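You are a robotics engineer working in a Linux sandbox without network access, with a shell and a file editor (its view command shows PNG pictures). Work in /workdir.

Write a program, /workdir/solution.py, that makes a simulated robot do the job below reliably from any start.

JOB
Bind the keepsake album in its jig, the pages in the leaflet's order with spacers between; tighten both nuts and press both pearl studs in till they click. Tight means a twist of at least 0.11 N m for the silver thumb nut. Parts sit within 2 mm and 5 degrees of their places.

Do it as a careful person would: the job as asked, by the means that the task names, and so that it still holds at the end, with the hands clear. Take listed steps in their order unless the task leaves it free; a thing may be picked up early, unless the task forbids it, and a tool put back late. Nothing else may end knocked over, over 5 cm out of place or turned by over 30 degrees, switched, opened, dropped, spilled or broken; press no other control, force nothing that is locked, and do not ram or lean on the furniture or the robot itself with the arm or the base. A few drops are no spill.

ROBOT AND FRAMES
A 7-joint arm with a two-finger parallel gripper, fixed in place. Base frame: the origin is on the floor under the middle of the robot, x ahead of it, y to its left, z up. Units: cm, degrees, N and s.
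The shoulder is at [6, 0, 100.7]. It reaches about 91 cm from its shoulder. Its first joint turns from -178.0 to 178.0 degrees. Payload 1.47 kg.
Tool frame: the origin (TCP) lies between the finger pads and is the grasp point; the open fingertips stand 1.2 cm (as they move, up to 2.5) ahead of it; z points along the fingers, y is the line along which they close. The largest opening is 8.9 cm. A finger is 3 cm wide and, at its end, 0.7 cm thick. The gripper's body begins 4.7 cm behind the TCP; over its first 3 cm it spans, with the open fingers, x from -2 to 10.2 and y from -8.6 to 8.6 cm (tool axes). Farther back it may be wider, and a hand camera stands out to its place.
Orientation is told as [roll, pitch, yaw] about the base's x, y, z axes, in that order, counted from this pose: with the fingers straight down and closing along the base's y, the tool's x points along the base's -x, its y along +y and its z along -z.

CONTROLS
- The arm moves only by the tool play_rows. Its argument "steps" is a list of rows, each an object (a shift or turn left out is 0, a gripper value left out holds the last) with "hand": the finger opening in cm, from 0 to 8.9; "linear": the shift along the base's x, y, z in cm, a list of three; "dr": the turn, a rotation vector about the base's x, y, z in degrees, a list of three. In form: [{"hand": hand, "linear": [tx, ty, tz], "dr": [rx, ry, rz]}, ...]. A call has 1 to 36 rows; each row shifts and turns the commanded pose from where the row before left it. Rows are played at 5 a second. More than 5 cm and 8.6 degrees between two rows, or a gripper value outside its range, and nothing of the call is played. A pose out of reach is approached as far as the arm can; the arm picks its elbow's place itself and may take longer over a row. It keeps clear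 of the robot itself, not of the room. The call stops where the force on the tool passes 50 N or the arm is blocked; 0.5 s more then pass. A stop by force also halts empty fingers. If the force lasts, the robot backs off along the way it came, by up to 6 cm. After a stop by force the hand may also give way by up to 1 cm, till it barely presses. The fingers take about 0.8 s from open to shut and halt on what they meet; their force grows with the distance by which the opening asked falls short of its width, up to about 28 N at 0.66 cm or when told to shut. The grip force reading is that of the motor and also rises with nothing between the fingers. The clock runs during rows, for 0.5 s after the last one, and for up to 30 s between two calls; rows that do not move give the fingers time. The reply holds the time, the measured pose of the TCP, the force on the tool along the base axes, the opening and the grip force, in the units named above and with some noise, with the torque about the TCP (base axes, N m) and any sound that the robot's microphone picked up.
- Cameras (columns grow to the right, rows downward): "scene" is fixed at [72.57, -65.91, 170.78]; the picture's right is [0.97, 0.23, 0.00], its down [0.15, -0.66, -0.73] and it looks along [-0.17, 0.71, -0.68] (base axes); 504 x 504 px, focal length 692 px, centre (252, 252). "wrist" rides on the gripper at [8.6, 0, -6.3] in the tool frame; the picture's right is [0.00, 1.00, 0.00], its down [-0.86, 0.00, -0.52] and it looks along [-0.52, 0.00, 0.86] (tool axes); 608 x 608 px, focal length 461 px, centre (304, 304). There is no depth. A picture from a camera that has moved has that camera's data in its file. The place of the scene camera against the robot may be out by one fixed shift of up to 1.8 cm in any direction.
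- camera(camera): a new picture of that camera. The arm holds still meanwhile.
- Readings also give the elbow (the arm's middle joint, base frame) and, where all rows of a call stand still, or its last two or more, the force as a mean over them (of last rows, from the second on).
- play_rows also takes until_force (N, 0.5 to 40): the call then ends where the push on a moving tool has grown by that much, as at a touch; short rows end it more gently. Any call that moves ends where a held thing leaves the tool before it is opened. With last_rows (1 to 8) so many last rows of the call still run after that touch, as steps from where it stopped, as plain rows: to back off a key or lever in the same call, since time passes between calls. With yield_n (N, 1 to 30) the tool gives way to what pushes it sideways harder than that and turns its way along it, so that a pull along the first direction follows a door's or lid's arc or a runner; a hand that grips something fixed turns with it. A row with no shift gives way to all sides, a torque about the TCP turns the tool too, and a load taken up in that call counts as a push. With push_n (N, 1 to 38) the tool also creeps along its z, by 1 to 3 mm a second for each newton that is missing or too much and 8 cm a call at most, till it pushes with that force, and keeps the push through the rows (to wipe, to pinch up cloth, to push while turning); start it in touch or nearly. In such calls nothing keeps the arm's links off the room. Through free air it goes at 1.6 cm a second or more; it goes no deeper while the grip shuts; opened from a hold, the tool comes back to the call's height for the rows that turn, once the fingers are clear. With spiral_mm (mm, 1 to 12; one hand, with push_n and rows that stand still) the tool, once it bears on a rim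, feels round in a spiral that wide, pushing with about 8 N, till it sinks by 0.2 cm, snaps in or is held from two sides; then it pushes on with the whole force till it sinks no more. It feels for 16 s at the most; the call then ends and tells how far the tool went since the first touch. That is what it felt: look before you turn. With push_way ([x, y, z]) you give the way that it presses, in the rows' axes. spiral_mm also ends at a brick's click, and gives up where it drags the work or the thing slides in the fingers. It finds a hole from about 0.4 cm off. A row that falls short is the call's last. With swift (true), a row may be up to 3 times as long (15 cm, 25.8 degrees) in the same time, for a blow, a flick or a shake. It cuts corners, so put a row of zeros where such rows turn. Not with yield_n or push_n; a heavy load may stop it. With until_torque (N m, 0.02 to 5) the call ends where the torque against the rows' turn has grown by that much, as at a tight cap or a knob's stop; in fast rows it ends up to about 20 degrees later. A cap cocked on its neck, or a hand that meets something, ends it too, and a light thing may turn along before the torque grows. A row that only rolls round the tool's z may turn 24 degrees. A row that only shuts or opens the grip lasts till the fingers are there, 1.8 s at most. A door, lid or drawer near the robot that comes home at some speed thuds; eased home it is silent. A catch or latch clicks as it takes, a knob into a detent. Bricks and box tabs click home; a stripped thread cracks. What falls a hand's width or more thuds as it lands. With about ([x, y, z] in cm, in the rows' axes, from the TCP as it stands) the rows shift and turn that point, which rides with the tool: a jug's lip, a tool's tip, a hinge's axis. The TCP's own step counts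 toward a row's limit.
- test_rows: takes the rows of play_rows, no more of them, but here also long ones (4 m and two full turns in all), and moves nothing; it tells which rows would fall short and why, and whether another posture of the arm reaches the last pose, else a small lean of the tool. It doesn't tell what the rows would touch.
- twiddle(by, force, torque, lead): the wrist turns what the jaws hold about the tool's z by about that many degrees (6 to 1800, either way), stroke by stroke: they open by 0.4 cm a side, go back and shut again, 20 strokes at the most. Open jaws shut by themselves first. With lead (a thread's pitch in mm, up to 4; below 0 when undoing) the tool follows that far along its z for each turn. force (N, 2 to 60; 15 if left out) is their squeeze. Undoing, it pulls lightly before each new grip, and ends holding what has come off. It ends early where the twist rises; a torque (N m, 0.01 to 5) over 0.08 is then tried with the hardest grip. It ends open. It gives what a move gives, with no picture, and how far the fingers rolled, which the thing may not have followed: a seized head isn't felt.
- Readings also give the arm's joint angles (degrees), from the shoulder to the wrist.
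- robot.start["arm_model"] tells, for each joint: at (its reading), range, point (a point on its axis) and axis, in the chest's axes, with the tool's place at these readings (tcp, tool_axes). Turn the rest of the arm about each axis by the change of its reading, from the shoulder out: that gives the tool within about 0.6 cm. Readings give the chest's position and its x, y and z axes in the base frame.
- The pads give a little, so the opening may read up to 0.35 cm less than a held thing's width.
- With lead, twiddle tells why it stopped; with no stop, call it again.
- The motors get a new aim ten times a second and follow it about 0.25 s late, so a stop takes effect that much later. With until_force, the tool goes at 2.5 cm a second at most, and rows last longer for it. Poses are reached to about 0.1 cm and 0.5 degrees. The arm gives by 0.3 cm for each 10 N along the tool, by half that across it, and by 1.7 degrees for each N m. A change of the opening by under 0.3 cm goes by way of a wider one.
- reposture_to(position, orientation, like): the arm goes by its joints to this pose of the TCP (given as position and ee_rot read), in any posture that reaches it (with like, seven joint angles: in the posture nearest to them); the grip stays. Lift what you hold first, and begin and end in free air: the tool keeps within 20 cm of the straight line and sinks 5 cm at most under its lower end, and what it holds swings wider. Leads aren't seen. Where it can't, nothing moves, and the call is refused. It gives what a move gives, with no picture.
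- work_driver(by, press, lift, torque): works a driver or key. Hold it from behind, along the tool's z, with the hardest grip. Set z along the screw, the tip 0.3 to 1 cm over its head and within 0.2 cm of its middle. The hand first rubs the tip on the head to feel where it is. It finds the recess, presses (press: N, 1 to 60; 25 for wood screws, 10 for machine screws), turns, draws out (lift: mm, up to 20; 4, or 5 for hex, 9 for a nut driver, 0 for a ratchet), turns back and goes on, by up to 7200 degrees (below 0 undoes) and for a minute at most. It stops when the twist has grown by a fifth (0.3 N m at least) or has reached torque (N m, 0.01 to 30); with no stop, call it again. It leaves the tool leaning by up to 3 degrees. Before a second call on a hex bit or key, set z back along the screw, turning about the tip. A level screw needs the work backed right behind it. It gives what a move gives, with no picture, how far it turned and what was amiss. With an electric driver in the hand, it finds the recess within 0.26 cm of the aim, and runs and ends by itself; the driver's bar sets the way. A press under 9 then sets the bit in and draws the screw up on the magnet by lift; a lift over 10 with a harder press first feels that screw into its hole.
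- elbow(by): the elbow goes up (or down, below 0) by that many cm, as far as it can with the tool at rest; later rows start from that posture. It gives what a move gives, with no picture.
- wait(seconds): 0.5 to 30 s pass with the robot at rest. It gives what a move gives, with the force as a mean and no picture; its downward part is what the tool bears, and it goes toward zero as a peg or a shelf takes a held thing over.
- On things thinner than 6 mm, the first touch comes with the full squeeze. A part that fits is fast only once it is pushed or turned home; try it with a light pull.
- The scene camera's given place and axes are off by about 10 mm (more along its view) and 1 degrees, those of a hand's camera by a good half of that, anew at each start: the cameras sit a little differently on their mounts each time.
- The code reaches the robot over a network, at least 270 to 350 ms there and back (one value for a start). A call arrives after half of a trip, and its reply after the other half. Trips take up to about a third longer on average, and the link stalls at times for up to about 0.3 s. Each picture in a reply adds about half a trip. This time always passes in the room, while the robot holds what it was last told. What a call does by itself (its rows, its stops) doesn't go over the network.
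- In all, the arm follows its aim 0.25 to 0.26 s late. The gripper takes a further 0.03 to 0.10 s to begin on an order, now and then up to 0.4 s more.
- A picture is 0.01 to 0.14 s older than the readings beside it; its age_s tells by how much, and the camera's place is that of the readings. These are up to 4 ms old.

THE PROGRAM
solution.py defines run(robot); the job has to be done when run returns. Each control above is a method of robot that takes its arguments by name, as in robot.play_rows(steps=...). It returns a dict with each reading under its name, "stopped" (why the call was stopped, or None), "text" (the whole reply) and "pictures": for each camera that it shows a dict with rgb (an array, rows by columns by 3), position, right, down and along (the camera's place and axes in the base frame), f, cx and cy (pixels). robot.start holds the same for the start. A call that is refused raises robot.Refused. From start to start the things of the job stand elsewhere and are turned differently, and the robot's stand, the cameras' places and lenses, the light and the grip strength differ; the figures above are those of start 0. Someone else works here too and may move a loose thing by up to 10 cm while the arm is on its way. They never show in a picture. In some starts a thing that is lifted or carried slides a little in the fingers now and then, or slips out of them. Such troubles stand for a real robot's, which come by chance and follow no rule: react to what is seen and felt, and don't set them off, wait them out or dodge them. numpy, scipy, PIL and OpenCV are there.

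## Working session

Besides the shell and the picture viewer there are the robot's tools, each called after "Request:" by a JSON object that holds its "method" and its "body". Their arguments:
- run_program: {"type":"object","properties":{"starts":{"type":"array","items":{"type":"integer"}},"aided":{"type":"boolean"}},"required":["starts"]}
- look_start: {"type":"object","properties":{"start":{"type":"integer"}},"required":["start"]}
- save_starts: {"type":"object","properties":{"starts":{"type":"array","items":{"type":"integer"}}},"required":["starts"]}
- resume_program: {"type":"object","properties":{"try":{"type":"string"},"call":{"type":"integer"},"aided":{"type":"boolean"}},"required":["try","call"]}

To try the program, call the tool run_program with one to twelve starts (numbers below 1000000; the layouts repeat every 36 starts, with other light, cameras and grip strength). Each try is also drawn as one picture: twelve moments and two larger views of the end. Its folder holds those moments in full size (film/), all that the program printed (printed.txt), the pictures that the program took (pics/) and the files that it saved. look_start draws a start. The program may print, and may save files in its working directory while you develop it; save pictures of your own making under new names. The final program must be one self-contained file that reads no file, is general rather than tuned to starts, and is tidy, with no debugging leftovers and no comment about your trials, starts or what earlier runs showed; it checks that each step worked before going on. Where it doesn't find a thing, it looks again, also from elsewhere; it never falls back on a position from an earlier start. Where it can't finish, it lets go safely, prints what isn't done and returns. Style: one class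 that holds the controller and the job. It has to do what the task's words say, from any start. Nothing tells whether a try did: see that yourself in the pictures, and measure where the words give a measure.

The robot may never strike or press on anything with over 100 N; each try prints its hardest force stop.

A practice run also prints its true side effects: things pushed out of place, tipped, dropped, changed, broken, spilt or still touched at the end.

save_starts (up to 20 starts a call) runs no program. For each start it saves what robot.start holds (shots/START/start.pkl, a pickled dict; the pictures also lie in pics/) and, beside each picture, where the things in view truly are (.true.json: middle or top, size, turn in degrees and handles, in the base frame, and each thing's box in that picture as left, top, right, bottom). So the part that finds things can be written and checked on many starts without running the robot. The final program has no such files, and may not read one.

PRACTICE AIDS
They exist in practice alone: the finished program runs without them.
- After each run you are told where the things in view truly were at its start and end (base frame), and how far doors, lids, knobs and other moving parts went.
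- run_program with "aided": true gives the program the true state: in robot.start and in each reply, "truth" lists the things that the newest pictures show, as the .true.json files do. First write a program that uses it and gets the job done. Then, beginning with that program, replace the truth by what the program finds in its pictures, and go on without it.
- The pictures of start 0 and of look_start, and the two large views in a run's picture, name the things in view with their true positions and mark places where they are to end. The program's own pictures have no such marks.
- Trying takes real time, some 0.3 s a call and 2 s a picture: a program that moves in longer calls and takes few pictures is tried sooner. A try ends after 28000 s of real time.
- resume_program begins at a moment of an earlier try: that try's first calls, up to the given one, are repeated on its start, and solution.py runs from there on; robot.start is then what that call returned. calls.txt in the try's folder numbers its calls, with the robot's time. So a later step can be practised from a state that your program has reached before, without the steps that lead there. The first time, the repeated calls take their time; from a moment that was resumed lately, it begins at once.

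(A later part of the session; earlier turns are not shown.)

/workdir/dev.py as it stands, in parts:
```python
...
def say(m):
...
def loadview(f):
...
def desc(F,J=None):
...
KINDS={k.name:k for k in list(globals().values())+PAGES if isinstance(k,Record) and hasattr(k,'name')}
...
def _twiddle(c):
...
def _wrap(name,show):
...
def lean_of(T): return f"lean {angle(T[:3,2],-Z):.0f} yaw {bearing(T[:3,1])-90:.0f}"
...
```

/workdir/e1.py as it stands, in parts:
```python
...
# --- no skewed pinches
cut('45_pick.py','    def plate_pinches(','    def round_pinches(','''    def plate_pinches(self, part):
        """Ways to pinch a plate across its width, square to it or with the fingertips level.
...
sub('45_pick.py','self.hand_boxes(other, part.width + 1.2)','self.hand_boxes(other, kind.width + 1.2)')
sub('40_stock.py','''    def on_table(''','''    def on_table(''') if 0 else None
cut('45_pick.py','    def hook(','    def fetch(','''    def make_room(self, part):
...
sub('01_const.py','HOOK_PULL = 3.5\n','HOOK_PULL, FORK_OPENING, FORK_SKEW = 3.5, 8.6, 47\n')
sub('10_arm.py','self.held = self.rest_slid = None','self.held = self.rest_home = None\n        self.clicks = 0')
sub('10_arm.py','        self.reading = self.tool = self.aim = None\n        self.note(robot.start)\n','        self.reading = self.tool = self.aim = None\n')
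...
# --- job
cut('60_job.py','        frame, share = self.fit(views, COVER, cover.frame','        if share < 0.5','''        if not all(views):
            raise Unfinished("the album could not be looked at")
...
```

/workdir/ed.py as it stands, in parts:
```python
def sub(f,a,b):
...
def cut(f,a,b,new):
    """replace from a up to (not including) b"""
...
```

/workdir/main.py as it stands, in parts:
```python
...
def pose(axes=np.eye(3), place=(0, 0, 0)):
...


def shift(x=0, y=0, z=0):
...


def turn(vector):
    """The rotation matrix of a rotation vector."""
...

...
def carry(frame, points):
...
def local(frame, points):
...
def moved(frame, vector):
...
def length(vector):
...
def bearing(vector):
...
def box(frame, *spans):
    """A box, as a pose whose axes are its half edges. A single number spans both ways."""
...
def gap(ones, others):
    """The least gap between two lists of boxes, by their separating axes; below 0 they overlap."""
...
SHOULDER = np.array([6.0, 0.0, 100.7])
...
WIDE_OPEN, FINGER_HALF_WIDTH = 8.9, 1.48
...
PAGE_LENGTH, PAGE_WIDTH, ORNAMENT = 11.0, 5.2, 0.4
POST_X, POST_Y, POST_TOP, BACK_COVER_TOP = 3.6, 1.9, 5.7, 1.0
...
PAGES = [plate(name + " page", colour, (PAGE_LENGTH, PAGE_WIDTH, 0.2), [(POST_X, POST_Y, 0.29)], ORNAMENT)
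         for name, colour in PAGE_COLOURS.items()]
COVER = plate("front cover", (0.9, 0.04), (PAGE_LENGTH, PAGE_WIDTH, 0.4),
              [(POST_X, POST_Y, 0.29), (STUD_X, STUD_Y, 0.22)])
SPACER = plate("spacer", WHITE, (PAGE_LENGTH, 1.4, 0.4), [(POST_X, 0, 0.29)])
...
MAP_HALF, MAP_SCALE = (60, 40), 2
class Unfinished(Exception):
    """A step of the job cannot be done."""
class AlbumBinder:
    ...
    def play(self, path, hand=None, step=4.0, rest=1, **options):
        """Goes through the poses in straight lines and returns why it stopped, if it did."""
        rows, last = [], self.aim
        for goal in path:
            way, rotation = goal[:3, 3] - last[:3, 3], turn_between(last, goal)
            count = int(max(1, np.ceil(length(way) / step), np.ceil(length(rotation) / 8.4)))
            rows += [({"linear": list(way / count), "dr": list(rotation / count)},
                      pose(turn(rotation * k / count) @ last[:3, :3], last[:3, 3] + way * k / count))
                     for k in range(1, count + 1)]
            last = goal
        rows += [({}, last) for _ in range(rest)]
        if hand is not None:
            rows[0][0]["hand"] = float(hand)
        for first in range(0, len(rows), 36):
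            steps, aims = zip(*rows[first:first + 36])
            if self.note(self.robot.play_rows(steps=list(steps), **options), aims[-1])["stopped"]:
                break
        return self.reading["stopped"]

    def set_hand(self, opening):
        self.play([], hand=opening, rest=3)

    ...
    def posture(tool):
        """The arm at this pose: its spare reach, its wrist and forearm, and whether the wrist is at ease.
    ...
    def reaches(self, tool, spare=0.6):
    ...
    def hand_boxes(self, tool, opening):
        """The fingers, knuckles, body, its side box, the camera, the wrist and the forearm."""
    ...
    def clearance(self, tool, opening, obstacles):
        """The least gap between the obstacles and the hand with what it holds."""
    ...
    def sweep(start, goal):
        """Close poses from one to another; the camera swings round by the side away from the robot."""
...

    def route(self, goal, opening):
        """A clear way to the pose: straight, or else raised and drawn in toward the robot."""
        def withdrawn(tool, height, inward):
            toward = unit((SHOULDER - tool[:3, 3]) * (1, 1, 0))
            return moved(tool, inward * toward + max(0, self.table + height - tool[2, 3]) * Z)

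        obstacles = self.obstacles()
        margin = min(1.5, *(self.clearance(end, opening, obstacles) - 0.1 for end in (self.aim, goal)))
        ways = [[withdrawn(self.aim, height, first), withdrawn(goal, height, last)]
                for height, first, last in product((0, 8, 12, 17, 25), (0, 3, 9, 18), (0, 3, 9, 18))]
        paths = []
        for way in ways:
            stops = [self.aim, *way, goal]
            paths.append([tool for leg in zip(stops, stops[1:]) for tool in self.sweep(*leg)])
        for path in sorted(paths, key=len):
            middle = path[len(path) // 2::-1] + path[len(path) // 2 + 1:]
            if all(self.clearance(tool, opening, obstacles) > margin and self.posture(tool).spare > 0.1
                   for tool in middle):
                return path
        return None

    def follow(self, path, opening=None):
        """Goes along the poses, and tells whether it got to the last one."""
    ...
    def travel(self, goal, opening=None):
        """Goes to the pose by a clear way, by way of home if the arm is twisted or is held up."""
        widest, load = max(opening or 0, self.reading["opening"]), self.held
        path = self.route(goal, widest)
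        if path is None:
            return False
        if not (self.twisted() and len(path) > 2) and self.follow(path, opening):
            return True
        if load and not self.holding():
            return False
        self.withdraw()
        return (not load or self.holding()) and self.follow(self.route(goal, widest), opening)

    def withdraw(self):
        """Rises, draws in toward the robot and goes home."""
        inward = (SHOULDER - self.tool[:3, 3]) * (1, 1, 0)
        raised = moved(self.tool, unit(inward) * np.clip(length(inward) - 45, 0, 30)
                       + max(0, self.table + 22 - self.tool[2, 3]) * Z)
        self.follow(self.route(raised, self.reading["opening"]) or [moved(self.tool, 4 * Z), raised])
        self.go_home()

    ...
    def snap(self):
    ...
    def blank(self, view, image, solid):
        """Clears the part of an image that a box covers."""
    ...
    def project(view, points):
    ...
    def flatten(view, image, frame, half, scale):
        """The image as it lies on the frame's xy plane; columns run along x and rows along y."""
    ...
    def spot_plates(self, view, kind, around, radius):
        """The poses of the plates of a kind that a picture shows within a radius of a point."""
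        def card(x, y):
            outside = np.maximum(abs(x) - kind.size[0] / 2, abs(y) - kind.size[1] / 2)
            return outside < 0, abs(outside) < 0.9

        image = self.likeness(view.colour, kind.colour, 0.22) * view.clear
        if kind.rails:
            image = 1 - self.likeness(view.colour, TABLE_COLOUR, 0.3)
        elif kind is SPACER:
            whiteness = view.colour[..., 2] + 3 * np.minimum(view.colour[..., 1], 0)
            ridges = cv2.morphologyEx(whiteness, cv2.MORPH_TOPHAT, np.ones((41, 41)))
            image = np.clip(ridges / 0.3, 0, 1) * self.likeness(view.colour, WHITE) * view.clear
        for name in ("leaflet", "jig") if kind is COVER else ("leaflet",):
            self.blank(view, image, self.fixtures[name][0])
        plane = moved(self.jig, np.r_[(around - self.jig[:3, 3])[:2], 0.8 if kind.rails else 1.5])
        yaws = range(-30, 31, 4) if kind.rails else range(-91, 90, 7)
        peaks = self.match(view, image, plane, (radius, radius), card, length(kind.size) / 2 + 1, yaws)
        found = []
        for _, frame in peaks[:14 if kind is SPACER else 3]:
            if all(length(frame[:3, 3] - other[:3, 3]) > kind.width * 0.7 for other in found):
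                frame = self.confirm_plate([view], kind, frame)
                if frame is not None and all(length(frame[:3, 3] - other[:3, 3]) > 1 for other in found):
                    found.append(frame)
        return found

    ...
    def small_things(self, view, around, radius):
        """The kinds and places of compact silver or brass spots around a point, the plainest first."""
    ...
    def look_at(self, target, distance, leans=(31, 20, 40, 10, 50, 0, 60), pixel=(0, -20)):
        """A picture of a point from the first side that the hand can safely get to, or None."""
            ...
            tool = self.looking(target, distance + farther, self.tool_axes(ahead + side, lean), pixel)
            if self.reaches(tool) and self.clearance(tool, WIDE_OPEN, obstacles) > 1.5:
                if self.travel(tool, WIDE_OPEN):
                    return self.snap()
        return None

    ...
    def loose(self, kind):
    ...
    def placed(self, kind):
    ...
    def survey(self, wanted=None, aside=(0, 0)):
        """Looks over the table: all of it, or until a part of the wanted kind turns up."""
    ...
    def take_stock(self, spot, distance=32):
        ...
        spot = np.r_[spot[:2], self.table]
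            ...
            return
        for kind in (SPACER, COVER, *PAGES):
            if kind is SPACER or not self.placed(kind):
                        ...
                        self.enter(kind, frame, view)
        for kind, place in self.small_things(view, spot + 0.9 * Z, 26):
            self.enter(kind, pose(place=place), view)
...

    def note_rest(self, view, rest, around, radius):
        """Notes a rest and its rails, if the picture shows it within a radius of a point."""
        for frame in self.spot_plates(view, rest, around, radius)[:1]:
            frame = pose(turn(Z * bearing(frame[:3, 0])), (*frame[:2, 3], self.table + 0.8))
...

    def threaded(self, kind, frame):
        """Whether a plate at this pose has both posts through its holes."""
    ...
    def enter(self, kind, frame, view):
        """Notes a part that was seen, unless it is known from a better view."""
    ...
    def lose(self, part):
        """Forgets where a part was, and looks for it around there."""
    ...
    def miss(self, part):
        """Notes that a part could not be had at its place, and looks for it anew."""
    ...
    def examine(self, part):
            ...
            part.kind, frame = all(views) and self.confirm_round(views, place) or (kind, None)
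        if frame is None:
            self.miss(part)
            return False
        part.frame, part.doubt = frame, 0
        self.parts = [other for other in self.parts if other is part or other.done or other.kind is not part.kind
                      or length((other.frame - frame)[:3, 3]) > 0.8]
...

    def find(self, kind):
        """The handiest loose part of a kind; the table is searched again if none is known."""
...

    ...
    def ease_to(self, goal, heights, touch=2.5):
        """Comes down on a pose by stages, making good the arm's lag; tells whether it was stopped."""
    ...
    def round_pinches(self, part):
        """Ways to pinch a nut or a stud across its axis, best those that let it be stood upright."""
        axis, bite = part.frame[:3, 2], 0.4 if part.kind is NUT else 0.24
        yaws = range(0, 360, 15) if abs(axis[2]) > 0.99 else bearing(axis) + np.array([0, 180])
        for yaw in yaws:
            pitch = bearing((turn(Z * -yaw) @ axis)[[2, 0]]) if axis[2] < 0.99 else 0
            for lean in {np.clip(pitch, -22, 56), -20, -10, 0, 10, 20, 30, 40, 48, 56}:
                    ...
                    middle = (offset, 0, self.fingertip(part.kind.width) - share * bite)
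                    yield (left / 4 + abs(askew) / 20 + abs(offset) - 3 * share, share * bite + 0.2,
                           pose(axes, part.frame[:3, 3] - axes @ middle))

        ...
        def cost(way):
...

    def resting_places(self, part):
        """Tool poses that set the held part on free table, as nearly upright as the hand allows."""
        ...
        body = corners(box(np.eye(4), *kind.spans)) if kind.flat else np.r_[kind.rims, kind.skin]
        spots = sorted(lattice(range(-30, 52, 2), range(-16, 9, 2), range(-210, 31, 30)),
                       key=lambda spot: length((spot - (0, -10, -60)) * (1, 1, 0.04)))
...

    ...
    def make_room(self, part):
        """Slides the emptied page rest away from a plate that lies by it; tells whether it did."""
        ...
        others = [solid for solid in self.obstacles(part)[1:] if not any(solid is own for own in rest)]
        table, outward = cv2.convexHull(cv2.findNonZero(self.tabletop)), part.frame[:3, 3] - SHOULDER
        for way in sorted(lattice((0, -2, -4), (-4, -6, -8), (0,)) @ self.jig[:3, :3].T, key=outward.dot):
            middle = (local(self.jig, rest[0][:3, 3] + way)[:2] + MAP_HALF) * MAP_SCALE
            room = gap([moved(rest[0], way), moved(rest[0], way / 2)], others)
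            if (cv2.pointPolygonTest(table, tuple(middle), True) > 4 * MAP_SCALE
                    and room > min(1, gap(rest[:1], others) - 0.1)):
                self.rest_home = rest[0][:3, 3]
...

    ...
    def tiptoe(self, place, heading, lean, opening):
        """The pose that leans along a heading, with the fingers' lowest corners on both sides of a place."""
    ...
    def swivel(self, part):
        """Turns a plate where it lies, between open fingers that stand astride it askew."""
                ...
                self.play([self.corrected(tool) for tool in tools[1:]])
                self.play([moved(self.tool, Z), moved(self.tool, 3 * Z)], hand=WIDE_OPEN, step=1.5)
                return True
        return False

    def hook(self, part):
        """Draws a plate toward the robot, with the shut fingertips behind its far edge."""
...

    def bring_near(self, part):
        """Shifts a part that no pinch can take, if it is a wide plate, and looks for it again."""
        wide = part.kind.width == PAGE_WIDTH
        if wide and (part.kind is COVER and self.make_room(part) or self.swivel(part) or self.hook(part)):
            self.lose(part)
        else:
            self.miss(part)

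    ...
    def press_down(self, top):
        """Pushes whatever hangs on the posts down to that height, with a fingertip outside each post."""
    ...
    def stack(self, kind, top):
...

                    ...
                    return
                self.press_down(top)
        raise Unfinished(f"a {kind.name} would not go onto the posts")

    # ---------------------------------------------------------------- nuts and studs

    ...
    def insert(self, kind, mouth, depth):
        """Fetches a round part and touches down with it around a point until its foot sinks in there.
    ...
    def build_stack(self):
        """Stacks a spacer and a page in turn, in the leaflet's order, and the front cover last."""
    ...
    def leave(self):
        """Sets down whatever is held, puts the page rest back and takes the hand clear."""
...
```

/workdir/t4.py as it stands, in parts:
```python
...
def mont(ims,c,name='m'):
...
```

View /workdir/v/m.png

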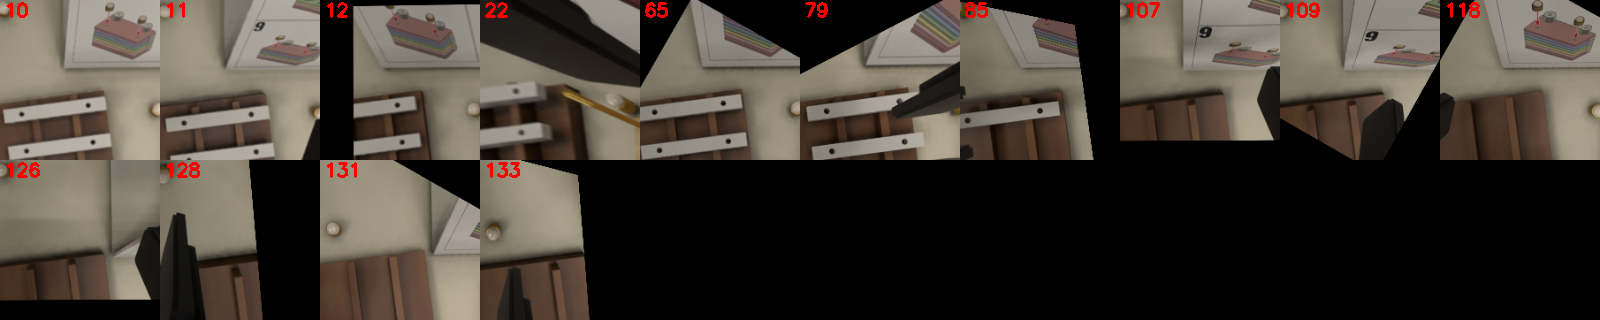

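```bash
cd /workdir; ls runs/040_start176/film; sed -n '655,672p' runs/040_start176/log.txt | sed 's/  */ /g' | cut -c1-170; python - <<'E'
from dev import *
from t4 import *
ims=[]
for n in (11,125,126,127,128):
    b,v=loadview(f'runs/040_start176/v{n:03d}.pkl')
    im=b.flatten(v,v.rgb,b.jig@shift(-20,16),(15,15),10)[::-1].astype(np.uint8).copy(); cv2.putText(im,str(n),(4,16),0,0.6,(255,0,0),2); ims.append(im)
import glob
for f in sorted(glob.glob('runs/040_start176/film/*'))[7:12]:
    ims.append(cv2.resize(cv2.imread(f)[:,:,::-1],(301,301)))
mont(ims,5)
E
```

```text
00_0s.png
01_59s.png
02_137s.png
03_199s.png
04_378s.png
05_588s.png
06_970s.png
07_1263s.png
08_1638s.png
09_1934s.png
10_2392s.png
11_2861s.png
1973 v122 ease_to: stopped at [ 0.03 -0.04 -0.27] F [0.0, 1.0, 0.0] stopped in row 6: the force on the tool 
1973 v122 insert: True pearl stud mouth [-3.98 -0.57 5.08] foot [-3.95 -0.61 4.81]
1975 play [-3.94 -0.73 7.86] lag [-0.02 -0.01 0.03] [0. 0. 0.] F [-0.4, 1.0, 0.3] o 2.24 [ 55 11 -24 132 9 36 -19]
1977 play [-3.83 -0.86 10.81] lag [-0.14 0.1 0.07] [ 0.1 -0.1 0. ] F [0.0, -0.1, 0.8] o 2.24 [ 55 7 -24 131 5 40 -17]
1980 play [ 5.07 -5.74 13.57] lag [ 0.13 -0.01 -0.2 ] [-0. 0.3 -0.1] F [-0.3, -0.3, -0.9] o 8.85 [ 57 -10 -39 151 42 12 -68]
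1982 play [ 5.06 -5.73 13.57] lag [0. 0. 0.] [0. 0. 0.] F [0.4, -0.2, -0.4] o 8.85 [ 57 -10 -39 151 42 12 -68]
1986 play [-1.19 -7.35 13.12] lag [-0.03 -0.19 0.17] [ 0.1 -0.2 0.1] F [0.2, 0.0, 0.2] o 8.85 [ 63 -16 -46 153 36 26 -90]
1989 play [-1.18 -7.3 13.12] lag [-0. -0.01 -0. ] [0. 0. 0.] F [0.6, -0.6, -0.4] o 8.85 [ 40 -11 -23 151 47 30 -98]
1989 v124 view_album: [-0.04 0.15 5.04] yaw -0.8 tilt [ 0.1 -0.2]
1996 play [-25.6 16.71 9.24] lag [0. 0. 0.] [ 0.3 -1.3 -0.7] F [-5.7, -6.5, 6.4] o 2.72 [62 39 -9 85 6 55 -8]
1999 play [-25.82 16.97 8.62] lag [ 1. -4.6 -3.6] stopped in row 4: the force on the tool F [-1.4, -0.1, 0.6] o 3.22 [ 64 38 -10 88 4 51 -3]
2001 play [-25.87 16.85 7.71] lag [ 0.8 -2.3 -1.5] stopped in row 7: the force on the tool F [0.1, -0.9, -0.1] o 2.96 [62 40 -9 87 5 52 -6]
2001 v125 ease_to: stopped at [-0.26 0.09 4.62] F [0.1, -0.9, -0.1] stopped in row 7: the force on the tool 
2003 play [-25.9 16.85 7.73] lag [ 0.01 -0.03 0.06] [ 0.1 0.5 -0.1] F [0.1, 1.4, 0.9] o 2.96 [62 40 -9 87 6 52 -6]
2004 play [-25.97 16.97 8.31] lag [ 0.14 -0.08 0.08] [0.1 0.5 0. ] F [-0.8, -0.3, 0.6] o 2.96 [62 39 -9 86 6 53 -6]
2006 play [-25.97 16.81 10.64] lag [-0.01 -0.12 0.15] [ 0.1 0.5 -0.1] F [0.3, -0.3, -0.4] o 2.96 [62 37 -9 86 5 56 -6]
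2006 v125 grip_at: False pearl stud [-25.6 16.75 0.75] yaw 45.0 tilt [-0. -0.] lean 0 yaw -120 d0.38 o2.96 
2006 v125 pick: False pearl stud [-25.6 16.75 0.75] yaw 45.0 tilt [-0. -0.]
```

View /workdir/v/m.png

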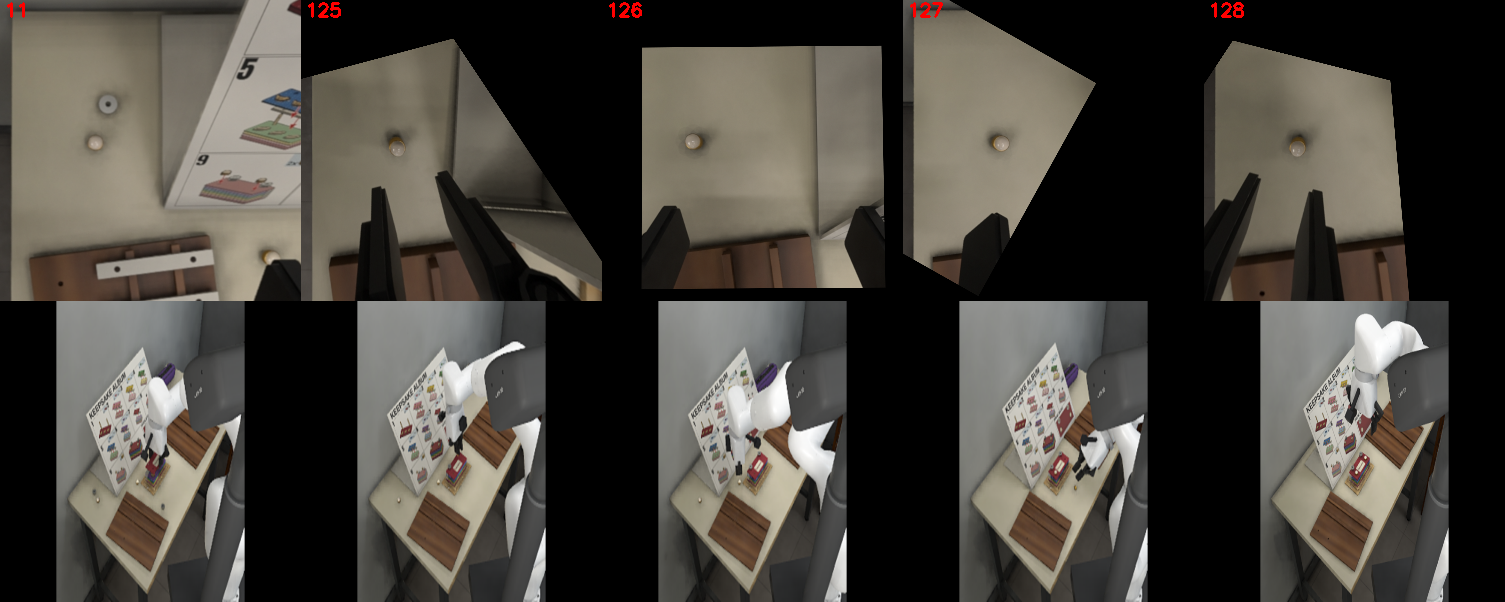

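```bash
cd /workdir; python - <<'E'
import glob,re,numpy as np
for f in sorted(glob.glob('runs/03[79]_*/log.txt')+glob.glob('runs/040*/log.txt')):
    L=open(f).read().split('\n')
    for i,l in enumerate(L):
        m=re.search(r' play (\[.*?\]).* F (\[.*?\]) o ([\d.]+)',l)
        if m:
            F=np.array(eval(m[2])); z=float(m[1].strip('[]').split()[2])
            if np.hypot(*F[:2])>3.5 and z>4.5: print(f[5:17],re.sub(r'\s+',' ',l)[:150])
E
```

```text
037_start108 120 play [0.09 1.89 5.9 ] lag [-0.11 0.01 -0.26] [ 0.1 -0.2 -0.1] F [1.7, 3.1, 0.1] o 1.41 [ 44 43 -11 84 8 54 76]
037_start114 305 play [0.09 1.89 5.26] lag [ 0.05 -0.07 -0.13] [-0.2 -0.3 0.1] F [2.2, 2.8, 0.0] o 1.42 [ 48 43 -16 86 13 52 74]
037_start115 304 play [0.16 1.96 6.25] lag [ 0.04 0.1 -0.05] [0.1 0.1 0.1] F [-3.5, 3.0, 1.1] o 1.39 [ 10 28 26 112 -16 45 -90]
037_start115 307 play [0.12 1.93 5.29] lag [ 0.14 0.05 -0.05] [ 0. -0.1 0.2] F [-2.6, 2.7, 1.3] o 1.39 [ 10 28 25 112 -17 43 -89]
037_start119 473 play [-0.05 1.89 7.31] lag [ 0.24 -0.14 -0.26] [ 0.2 -0.1 0.1] F [-0.9, 3.6, 2.7] o 1.43 [ 26 26 3 110 -1 45 -105]
037_start119 475 play [-0.06 1.91 6.38] lag [ 0.29 -0.14 -0.12] [ 0.2 -0.2 -0.1] F [-0.9, 3.6, 1.7] o 1.43 [ 26 26 3 110 -2 44 -105]
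037_start136 498 play [0.13 1.98 6.21] lag [0.26 0.07 0.07] [-0.1 0.1 -0.1] F [-3.5, 2.8, 1.0] o 1.41 [ 7 31 19 105 -12 46 -103]
037_start136 589 play [0.11 2.07 7.31] lag [ 0.31 0.04 -0.14] [ 0.2 0. -0. ] F [-2.9, 2.8, 4.5] o 1.4 [ 16 28 8 106 -5 46 -108]
037_start139 301 play [0.08 2.16 5.26] lag [ 0.04 0.02 -0.05] [ 0.3 0.2 -0.5] F [-3.7, 2.8, 2.3] o 1.39 [ 17 50 15 73 -13 60 -101]
039_start157 475 play [-0.03 2.07 6.81] lag [-0.18 0.07 0.09] [0.4 0.4 0.3] F [-2.9, 2.6, 1.9] o 1.39 [ 33 33 2 99 0 49 -100]
039_start162 316 play [-0.18 1.95 5.35] lag [ 0. -0.14 0.09] [-0.2 -0.3 -0.2] F [3.5, -1.7, 1.8] o 1.43 [ 44 43 -10 85 8 53 78]
039_start162 400 play [-0.04 1.88 6.01] lag [-0.07 -0.01 0.17] [ 0.2 -0.8 0. ] F [3.6, -0.3, 2.1] o 1.41 [ 45 42 -12 86 9 52 76]
039_start167 400 play [0. 1.9 6.71] lag [ 0.4 -0.09 0.09] [ 0.2 -0.2 0.3] F [-1.9, 3.0, -0.4] o 1.4 [ 18 44 18 82 -15 56 -96]
039_start167 485 play [0. 1.91 7.3 ] lag [ 0.16 0.34 -0.21] [ 0.2 -0.2 0.3] F [-1.9, 3.2, 4.2] o 1.38 [ 18 44 19 81 -15 57 -96]
039_start167 529 play [0.1 0.02 6.22] lag [0.13 0.35 0.1 ] [ 0.3 -0. 0.4] F [-2.1, 3.0, 1.3] o 5.23 [ 14 42 22 87 -17 54 -95]
040_start176 1272 play [0.2 0.22 6.95] lag [-0. -0.09 -0.06] [-0. 0.3 0.4] F [-4.5, 0.1, 2.2] o 5.21 [ 4 17 23 125 -11 39 -101]
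040_start176 1996 play [-25.6 16.71 9.24] lag [0. 0. 0.] [ 0.3 -1.3 -0.7] F [-5.7, -6.5, 6.4] o 2.72 [62 39 -9 85 6 55 -8]
040_start176 2795 play [ 4.05 -1.05 8.63] lag [0. 0.13 0.41] [0. 0. 0.] F [-7.8, -5.4, 19.7] o 0.03 [ 16 14 6 125 -2 41 -20]
040_start177 348 play [-0.12 1.9 5.35] lag [ 0.09 0.04 -0.34] [-0.2 -0. 0.1] F [4.2, 0.7, 1.5] o 1.4 [ 51 35 -18 100 14 48 71]
040_start181 381 play [0.08 1.88 5.32] lag [ 0.04 -0.05 -0.08] [ 0.4 -0. 0.1] F [-0.8, 3.7, 0.9] o 1.4 [ 16 36 16 98 -12 47 -97]
040_start181 592 play [0.08 0.04 6.25] lag [ 0.27 0.09 -0.22] [-0.2 0.4 0.1] F [-2.3, 2.9, 1.6] o 5.2 [ 11 34 22 102 -16 48 -95]
```

```bash
cd /workdir; grep -h "on_posts: spacer False" runs/040*/steps.txt | wc -l; cat > t33.py <<'E'
from t31 import *
import re
ims=[]
for f in sorted(glob.glob('runs/040*/steps.txt')):
    for m in list(re.finditer(r'v(\d+) on_posts: spacer False',open(f).read()))[:3]:
        n=int(m[1])-1; b,v=loadview(f'{f[:-10]}/v{n:03d}.pkl'); b.album=b.jig
        F=b.spot_plates(v,SPACER,b.jig[:3,3],14)
        T=[local(b.jig,t['centre']) for t in b.truth if 'spacer' in t['name']]
        print(f[9:17],n,'found',[desc(x,b.jig) for x in F if abs(local(b.jig,x[:3,3])[0])<10],'true',[t.round(1).tolist() for t in T if abs(t[0])<10 and length(t[:2]-(0,1.9))>0.4])
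        p=b.project(v,carry(b.jig,(0,0,2))); im=cv2.resize(cv2.getRectSubPix(v.rgb.astype(np.uint8),(440,330),tuple(p)),(320,240)); cv2.putText(im,f'{f[14:17]} {n}',(4,16),0,0.6,(255,0,0),2); ims.append(im)
mont(ims,5)
E
python t33.py | sed 's/  */ /g'
```

```text
15
start173 16 found [] true []
start176 63 found [] true []
start177 28 found ['[-0.6 -0.8 3.05] yaw 0.1 tilt [ 4.2 -0. ]'] true [[-0.5, -0.8, 2.9]]
start178 16 found ['[-0.72 -1.15 1.8 ] yaw -0.1 tilt [ 2. -0.7]'] true [[-0.8, -1.1, 1.6]]
start179 17 found ['[-0.39 0.73 1.72] yaw -0.1 tilt [-19.3 0.5]'] true [[-0.4, 0.7, 1.5]]
start181 16 found [] true [[-8.8, -8.1, 1.1]]
start181 52 found ['[0.09 4.14 1.05] yaw 0.1 tilt [-24.6 -0. ]'] true [[0.0, 4.1, 0.9]]
start184 22 found ['[0.26 0.74 2.31] yaw -0.2 tilt [-19.1 0. ]'] true [[0.3, 0.6, 2.2]]
start184 28 found ['[-0.06 -3.12 1.93] yaw -54.3 tilt [10.3 14.8]', '[0.28 0.76 2.32] yaw 0.8 tilt [-16.1 0.1]'] true [[0.3, 0.8, 2.2], [-0.0, -3.0, 1.8]]
start186 44 found ['[-2.98 -1.11 3.06] yaw -5.7 tilt [ 2. -33.2]'] true [[-3.4, -1.3, 4.1]]
start192 22 found [] true []
start192 26 found [] true []
start194 22 found [] true []
start197 28 found ['[-1.39 -0.95 2.41] yaw -0.2 tilt [ 2. -0.2]'] true [[-1.3, -0.9, 2.2]]
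start197 31 found ['[-1.38 -0.94 2.4 ] yaw -0.2 tilt [ 1.1 -0. ]', '[-8.55 -4.58 1.51] yaw -14.3 tilt [-0.2 12.7]'] true [[-1.3, -0.9, 2.2], [-8.5, -4.6, 1.3]]
```

View /workdir/v/m.png

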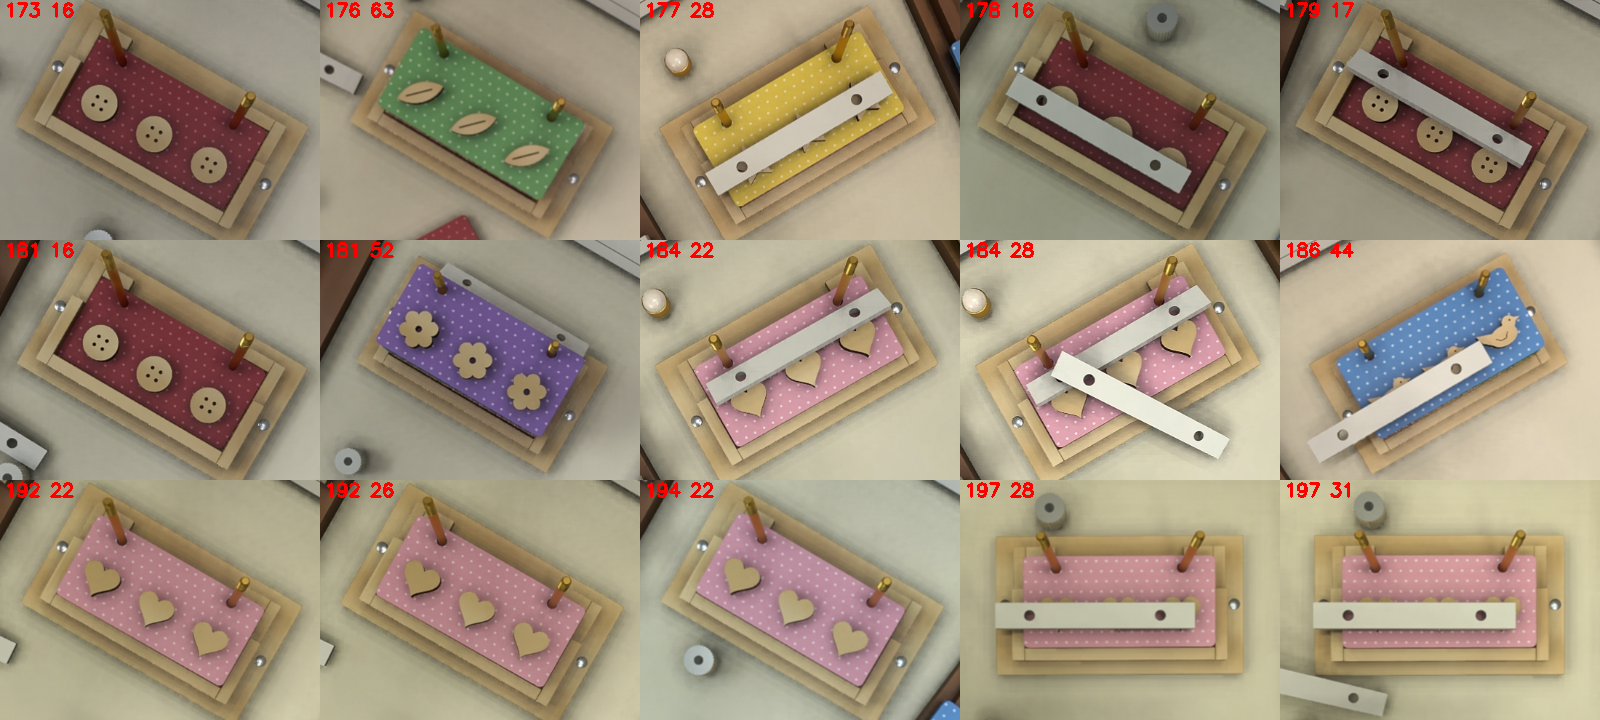

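```bash
cd /workdir; for f in runs/03[79]_*/steps.txt; do awk -v f=$(dirname $f | cut -c6-) '/grip_at: True/{k=$5" "$6" "$7" "$8" "$9} /put_down/ {gsub(/  */," "); print f, k, "->", substr($0,1,70)}' $f; done
```

```text
037_start108 pearl stud [-21.17 14.56 0.75] -> 1336 v84 put_down: [-1.32 -9.31 7.79] lean 10 yaw -75
037_start110 purple page [ 18.76 -14.41 -> 548 v45 put_down: [ -0.43 -11.84 7.55] lean 1 yaw -135
037_start110 purple page [ 18.68 -14.37 -> 594 v49 put_down: [ -0.1 -11.72 7.47] lean 0 yaw -135
037_start113 pearl stud [ 6.86 -8.66 -> 1261 v84 put_down: [ 0.01 -10.13 8.23] lean 0 yaw -105
037_start122 pearl stud [ 4.91 -7.69 -> 1213 v89 put_down: [ -0.04 -10.11 8.26] lean 0 yaw -105
037_start122 pearl stud [ -0.03 -10.06 -> 1272 v95 put_down: [ 0.18 -10.05 8.33] lean 1 yaw -105
037_start122 pearl stud [ 0.13 -10.05 -> 1332 v101 put_down: [ 0.01 -9.96 8.26] lean 0 yaw -105
037_start122 pearl stud [ 0.06 -9.96 -> 1398 v107 put_down: [ -0.09 -10.12 8.29] lean 0 yaw -105
037_start122 pearl stud [ 0.02 -9.98 -> 1466 v113 put_down: [-0.03 -9.89 8.37] lean 0 yaw -105
037_start122 pearl stud [ 0.07 -9.86 -> 1533 v119 put_down: [ -0.03 -10.15 8.4 ] lean 0 yaw -105
037_start124 thumb nut [-28.87 -4.95 0.95] -> 684 v56 put_down: [ 3.58 -9.22 7.84] lean 21 yaw -195
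037_start124 pearl stud [-7.27 -6.47 0.31] -> 1292 v82 put_down: [-0.75 -9.71 7.85] lean 11 yaw -75
037_start124 pearl stud [-21.63 10.27 0.75] -> 1488 v98 put_down: [ 0.18 -10.28 7.79] lean 5 yaw -105
037_start136 spacer [-17.78 -13.23 2.05] yaw -> 115 v17 put_down: [ 0.1 -12. 7.55] lean 0 yaw -105
037_start139 pearl stud [-21.74 21.14 0.75] -> 1383 v97 put_down: [ 0.69 -11.19 7.87] lean 52 yaw -105
037_start139 pearl stud [ -0.02 -10.04 -> 1452 v100 put_down: [ 0.15 -10.11 8.24] lean 0 yaw -105
039_start161 spacer [-19.35 -15.4 2.16] yaw -> 129 v17 put_down: [ -4.08 -13.98 7.54] lean 1 yaw -45
039_start161 front cover [32.11 10.44 0.93] -> 726 v60 put_down: [ -3.56 -15.87 7.76] lean 29 yaw -45
039_start168 yellow page [20.76 3.89 1.88] -> 279 v25 put_down: [ 5.83 -11.89 7.53] lean 1 yaw -135
```

```bash
cd /workdir; python - <<'E'
from ed import *
# the fingers narrow before a way and widen after it
sub('10_arm.py','''        """Goes through the poses in straight lines and returns why it stopped, if it did."""''','''        """Goes through the poses in straight lines and returns why it stopped, if it did.

        The fingers narrow to the opening before the way, or widen to it after the way.
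        """''')
sub('10_arm.py','''        rows += [({}, last) for _ in range(rest)]
        if hand is not None:
            rows[0][0]["hand"] = float(hand)
''','''        if hand is not None:
            change = {"hand": float(hand)}
            rows = [(change, self.aim), *rows] if hand < self.reading["opening"] else [*rows, (change, last)]
        rows += [({}, last)] * rest
''')
sub('10_arm.py','self.play([], hand=opening, rest=3)','self.play([], hand=opening, rest=2)')
sub('15_room.py','''        widest, load = max(opening or 0, self.reading["opening"]), self.held
        path = self.route(goal, widest)
''','''        load, path = self.held, self.route(goal, opening)
''')
sub('15_room.py','self.follow(self.route(goal, widest), opening)','self.follow(self.route(goal, opening), opening)')
sub('15_room.py','self.route(raised, self.reading["opening"])','self.route(raised)')
sub('15_room.py','''    def route(self, goal, opening):
        """A clear way to the pose: straight, or else raised and drawn in toward the robot."""''','''    def route(self, goal, opening=None):
        """A clear way to the pose: straight, or else raised and drawn in toward the robot.

        Only by an end that is itself close to something may the way come as close.
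        """''')
cut('15_room.py','''        obstacles = self.obstacles()
        margin =''','''        ways = [[''','''        obstacles = self.obstacles()
        opening = min(WIDE_OPEN if opening is None else opening, self.reading["opening"])
        at_start, at_goal = (self.clearance(end, opening, obstacles) - 0.1 for end in (self.aim, goal))
''')
cut('15_room.py','''            middle = path[''','''                return path''','''            steps = np.arange(len(path))
            margins = np.minimum(1.5, np.minimum(at_start + 0.1 * steps, at_goal + 0.1 * steps[::-1]))
            if all(self.clearance(path[k], opening, obstacles) > margins[k] and self.posture(path[k]).spare > 0.1
                   for k in np.argsort(abs(steps - steps.mean()))):
''')
sub('40_stock.py','''if self.reaches(tool) and self.clearance(tool, WIDE_OPEN, obstacles) > 1.5:
                if self.travel(tool, WIDE_OPEN):
                    return self.snap()''','''if (self.reaches(tool) and self.clearance(tool, WIDE_OPEN, obstacles) > 1.5
                    and self.clearance(tool, 0, obstacles) > 0.5 and self.travel(tool, WIDE_OPEN)):
                return self.snap()''')
sub('45_pick.py','''                self.play([moved(self.tool, Z), moved(self.tool, 3 * Z)], hand=WIDE_OPEN, step=1.5)
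''','''                self.set_hand(WIDE_OPEN)
                self.play([moved(self.tool, Z), moved(self.tool, 3 * Z)], step=1.5)
''')
sub('45_pick.py','range(-30, 52, 2)','range(-28, 40, 2)')
# strays on the stack
sub('35_plates.py','''        for name in ("leaflet", "jig") if kind is COVER else ("leaflet",):
            self.blank(view, image, self.fixtures[name][0])
        plane = moved(self.jig, np.r_[(around - self.jig[:3, 3])[:2], 0.8 if kind.rails else 1.5])
''','''        back_cover_shows = not any(map(self.placed, PAGES))
        for name in ("leaflet", "jig") if kind is COVER and back_cover_shows else ("leaflet",):
            self.blank(view, image, self.fixtures[name][0])
        plane = pose(self.jig[:3, :3], around)
''')
sub('35_plates.py','''that a picture shows within a radius of a point."""
        def card''','''that a picture shows around a point, at about its height."""
        def card''')
sub('40_stock.py','''self.spot_plates(view, rest, around, radius)[:1]''','''self.spot_plates(view, rest, np.r_[around[:2], self.table + 0.8], radius)[:1]''')
cut('40_stock.py','''        for kind in (SPACER, COVER, *PAGES):''','''        for kind, place in self.small_things(view, spot''','''        top = self.album[:3, 3] + Z * max([part.frame[2, 3] - self.table for part in self.parts if part.done] + [1])
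        areas = [(spot + 1.5 * Z, 26)] + [(top + 0.7 * Z, 7)] * int(length(top - spot) < 15)
        for kind, (middle, radius) in product((SPACER, COVER, *PAGES), areas):
            if kind is SPACER or not self.placed(kind):
                for frame in self.spot_plates(view, kind, middle, radius):
                    if not self.threaded(kind, frame) and (kind is not SPACER or frame[2, 3] < middle[2] + 2.5):
                        self.enter(kind, frame, view)
''')
cut('40_stock.py','''    def find(self, kind):''',None,'''    def by_jig(self, part):
        """Whether a part lies on the jig or the album, or against them."""
        return gap([box(part.frame, *part.kind.spans)], [box(self.jig, 7.6, 4.1, (0, 8))]) < 0.3

    def find(self, kind):
        """The next loose part of a kind: a fallen one, or else the handiest. If none is known, it searches."""
        def rank(part):
            misses, fallen = self.misses(part), self.by_jig(part) or part.doubt == np.inf
            return misses - 4 * fallen, length(part.frame[:3, 3] - SHOULDER)

        for aside in ((0, 0), (-5, 6), (5, -6)):
            self.survey(kind, aside)
        if not self.loose(kind):
            raise Unfinished(f"no {kind.name} was found")
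        return min(self.loose(kind), key=rank)
''')
sub('40_stock.py','''        if frame is None:
            self.miss(part)
            return False
        part.frame, part.doubt = frame, 0
''','''        if frame is None or any(length((other.frame - frame)[:3, 3]) < 0.3 + 0.6 * (not kind.flat)
                                for other in self.placed(part.kind)):
            self.miss(part)
            return False
        part.frame, part.doubt = frame, 0
''')
# any-yaw pinches
sub('45_pick.py','''        """Ways to pinch a nut or a stud across its axis, best those that let it be stood upright."""''','''        """Ways to pinch a nut or a stud, best those across its axis that let it be stood upright."""''')
sub('45_pick.py','''        yaws = range(0, 360, 15) if abs(axis[2]) > 0.99 else bearing(axis) + np.array([0, 180])
        for yaw in yaws:
''','''        for yaw in range(0, 360, 15) if abs(axis[2]) > 0.99 else bearing(axis) + np.arange(0, 360, 30):
            slant = abs((turn(Z * -yaw) @ axis)[1]) * (abs(axis[2]) <= 0.99)
''')
sub('45_pick.py','''yield (left / 4 + abs(askew) / 20 + abs(offset) - 3 * share, share * bite + 0.2,
                           pose(''','''yield (left / 4 + abs(askew) / 20 + abs(offset) - 3 * share + 60 * (slant > 0.01) + 20 * slant,
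                           share * bite + 0.2, pose(''')
# drag
sub('45_pick.py','''    def bring_near(self, part):
        """Shifts a part that no pinch can take, if it is a wide plate, and looks for it again."""
        wide = part.kind.width == PAGE_WIDTH
        if wide and (part.kind is COVER and self.make_room(part) or self.swivel(part) or self.hook(part)):
            self.lose(part)
''','''    def drags(self, part, obstacles):
        """Shifts that take a plate away from the album onto the table, each with its cost."""
        kind, (x, y, _) = part.kind, part.frame[:3, 3]
        album = self.fixtures["posts"] + [box(other.frame, *other.kind.spans) for other in self.parts if other.done]
        landed = pose(turn(Z * bearing(part.frame[:3, 0])), (x, y, self.table + kind.size[2]))
        for heading, far in product(range(0, 360, 30), (3, 4.5, 6, 8)):
            way = far * turn(Z * heading) @ self.jig[:3, 0]
            gaps = [gap([box(moved(part.frame, share * way), *kind.spans)], album) for share in (0, 0.15, 0.4, 0.7)]
            if min(gaps[1:]) > min(gaps[0], 0) - 0.05 and self.inside_table(part.frame[:3, 3] + way) > 3:
                yield far / 6 - min(gap([box(moved(landed, way), *kind.spans)], obstacles[1:]), 1.5), way

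    def drag(self, part):
        """Drags a plate away from the album, with the shut fingertips pressed on its face."""
        obstacles, half = self.obstacles(part), part.kind.size / 2
        for _, way in sorted(self.drags(part, obstacles), key=lambda drag: drag[0])[:12]:
            for spot, side, lean in product(((0, 0), (0, 0.5), (0, -0.5), (0.5, 0), (-0.5, 0)),
                                            (180, 135, -135, 90, -90, 0), (15, 30)):
                touch = carry(part.frame, half * (*spot, 0))
                tool = self.tiptoe(touch, bearing(way) + side, lean, 0)
                end = moved(tool, way + (self.table + part.kind.size[2] - touch[2]) * Z)
                if (all(self.reaches(other) for other in (moved(tool, 3 * Z), tool, end))
                        and self.clearance(tool, 0, obstacles) > 0.03
                        and all(gap(self.hand_boxes(other, 0)[2:], obstacles) > 0.3 for other in self.sweep(tool, end))
                        and self.travel(moved(tool, 3 * Z), 0)):
                    self.ease_to(tool, (1.5, 0.8, -0.4))
                    self.play([moved(self.aim, way)], step=0.25, push_n=3, push_way=[0, 0, -1], until_force=12)
                    self.play([moved(self.tool, Z), moved(self.tool, 5 * Z)], step=1.5)
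                    return True
        return False

    def bring_near(self, part):
        """Shifts a plate that no pinch can take, and looks for the part again."""
        wide = part.kind.width == PAGE_WIDTH
        if (part.kind.flat and self.by_jig(part) and self.drag(part)
                or wide and (part.kind is COVER and self.make_room(part) or self.swivel(part) or self.hook(part))):
            self.lose(part)
''')
sub('45_pick.py','''        table, outward = cv2.convexHull(cv2.findNonZero(self.tabletop)), part.frame[:3, 3] - SHOULDER
''','''        outward = part.frame[:3, 3] - SHOULDER
''')
sub('45_pick.py','''            middle = (local(self.jig, rest[0][:3, 3] + way)[:2] + MAP_HALF) * MAP_SCALE
''','')
sub('45_pick.py','''            if (cv2.pointPolygonTest(table, tuple(middle), True) > 4 * MAP_SCALE
                    and room > min(1, gap(rest[:1], others) - 0.1)):''','''            if self.inside_table(rest[0][:3, 3] + way) > 4 and room > min(1, gap(rest[:1], others) - 0.1):''')
sub('45_pick.py','''    def resting_places(self, part):''','''    def inside_table(self, point):
        """How far a point lies inside the table's outline."""
        cell = (local(self.jig, point)[:2] + MAP_HALF) * MAP_SCALE
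        return cv2.pointPolygonTest(cv2.convexHull(cv2.findNonZero(self.tabletop)), tuple(cell), True) / MAP_SCALE

    def resting_places(self, part):''')
sub('60_job.py','''                self.press_down(top)
        raise''','''                self.press_down(top)
            if frame is not None and frame[2, 3] < self.table + POST_TOP - 0.7:
                raise Unfinished(f"a {kind.name} does not lie flat on the stack")
        raise''')
E
./build.sh; cat >> dev.py <<'E'
_wrap('drag',lambda s,r,p:f"{r} {desc(p.frame,s.jig)} {lean_of(s.tool)} end {local(s.jig,s.tool[:3,3])}")
E
python -c "import dev"; sed -n '/def round_pinches/,/def failures/p' main.py
```

```text
    def round_pinches(self, part):
        """Ways to pinch a nut or a stud, best those across its axis that let it be stood upright."""
        axis, bite = part.frame[:3, 2], 0.4 if part.kind is NUT else 0.24
        for yaw in range(0, 360, 15) if abs(axis[2]) > 0.99 else bearing(axis) + np.arange(0, 360, 30):
            slant = abs((turn(Z * -yaw) @ axis)[1]) * (abs(axis[2]) <= 0.99)
            pitch = bearing((turn(Z * -yaw) @ axis)[[2, 0]]) if axis[2] < 0.99 else 0
            for lean in {np.clip(pitch, -22, 56), -20, -10, 0, 10, 20, 30, 40, 48, 56}:
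                askew = (lean - pitch + 180) % 360 - 180
                left = abs(askew - np.clip(askew, -22, 56))
                axes = self.tool_axes(yaw, lean)
                for offset, share in product((0, 0.5, -0.5, 0.9, -0.9, 1.15, -1.15), (1, 0.75, 0.5)):
                    middle = (offset, 0, self.fingertip(part.kind.width) - share * bite)
                    yield (left / 4 + abs(askew) / 20 + abs(offset) - 3 * share + 60 * (slant > 0.01) + 20 * slant,
                           share * bite + 0.2, pose(axes, part.frame[:3, 3] - axes @ middle))

    def failures(self, tool):
```

```bash
cd /workdir; cat >> dev.py <<'E'
_wrap('route',lambda s,r,g,o=None:None if r else f"NONE to {local(s.jig,g[:3,3])} {lean_of(g)} from {local(s.jig,s.aim[:3,3])}")
E
cat > drop2.py <<'E'
import sys; sys.path.insert(0,'/workdir')
from dev import *
import dev
class Dropper(Dev):
    P=0.35; KINDS=lambda s,k:k.flat
    def follow(s,path,opening=None):
        part=s.held
        if (part and path and len(path)>3 and s.KINDS(part.kind) and length(local(s.jig,(path[-1]@part.grip)[:3,3])[:2])<5 and s.step not in s.falls and s.rng.random()<s.P):
            k=max(1,len(path)-s.rng.integers(0,4)); s.play(path[:k],rest=0)
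            s.falls[s.step]=part.kind.name
            say(f"{s.reading['t']:.0f} DROP {part.kind.name} {k}/{len(path)} {desc(s.tool@part.grip,s.jig)}")
            s.set_hand(part.kind.width+0.8); s.set_hand(max(0,part.kind.width-1.5)); return False
        return super().follow(path,opening)
    @property
    def step(s): return sum(p.done for p in s.parts)
def run(robot):
    c=Dropper(robot); c.falls={}; c.rng=np.random.default_rng(int(robot.start['pictures']['wrist']['rgb'].sum())%100000); dev._twiddle(c)
    try: c.build_stack(); print('STACKED')
    except Unfinished as e: print('FAILED',e,'at step',c.step)
    c.leave(); print('t',c.reading['t'],c.falls)
E
cp drop2.py solution.py
```

```text
(no output)
```

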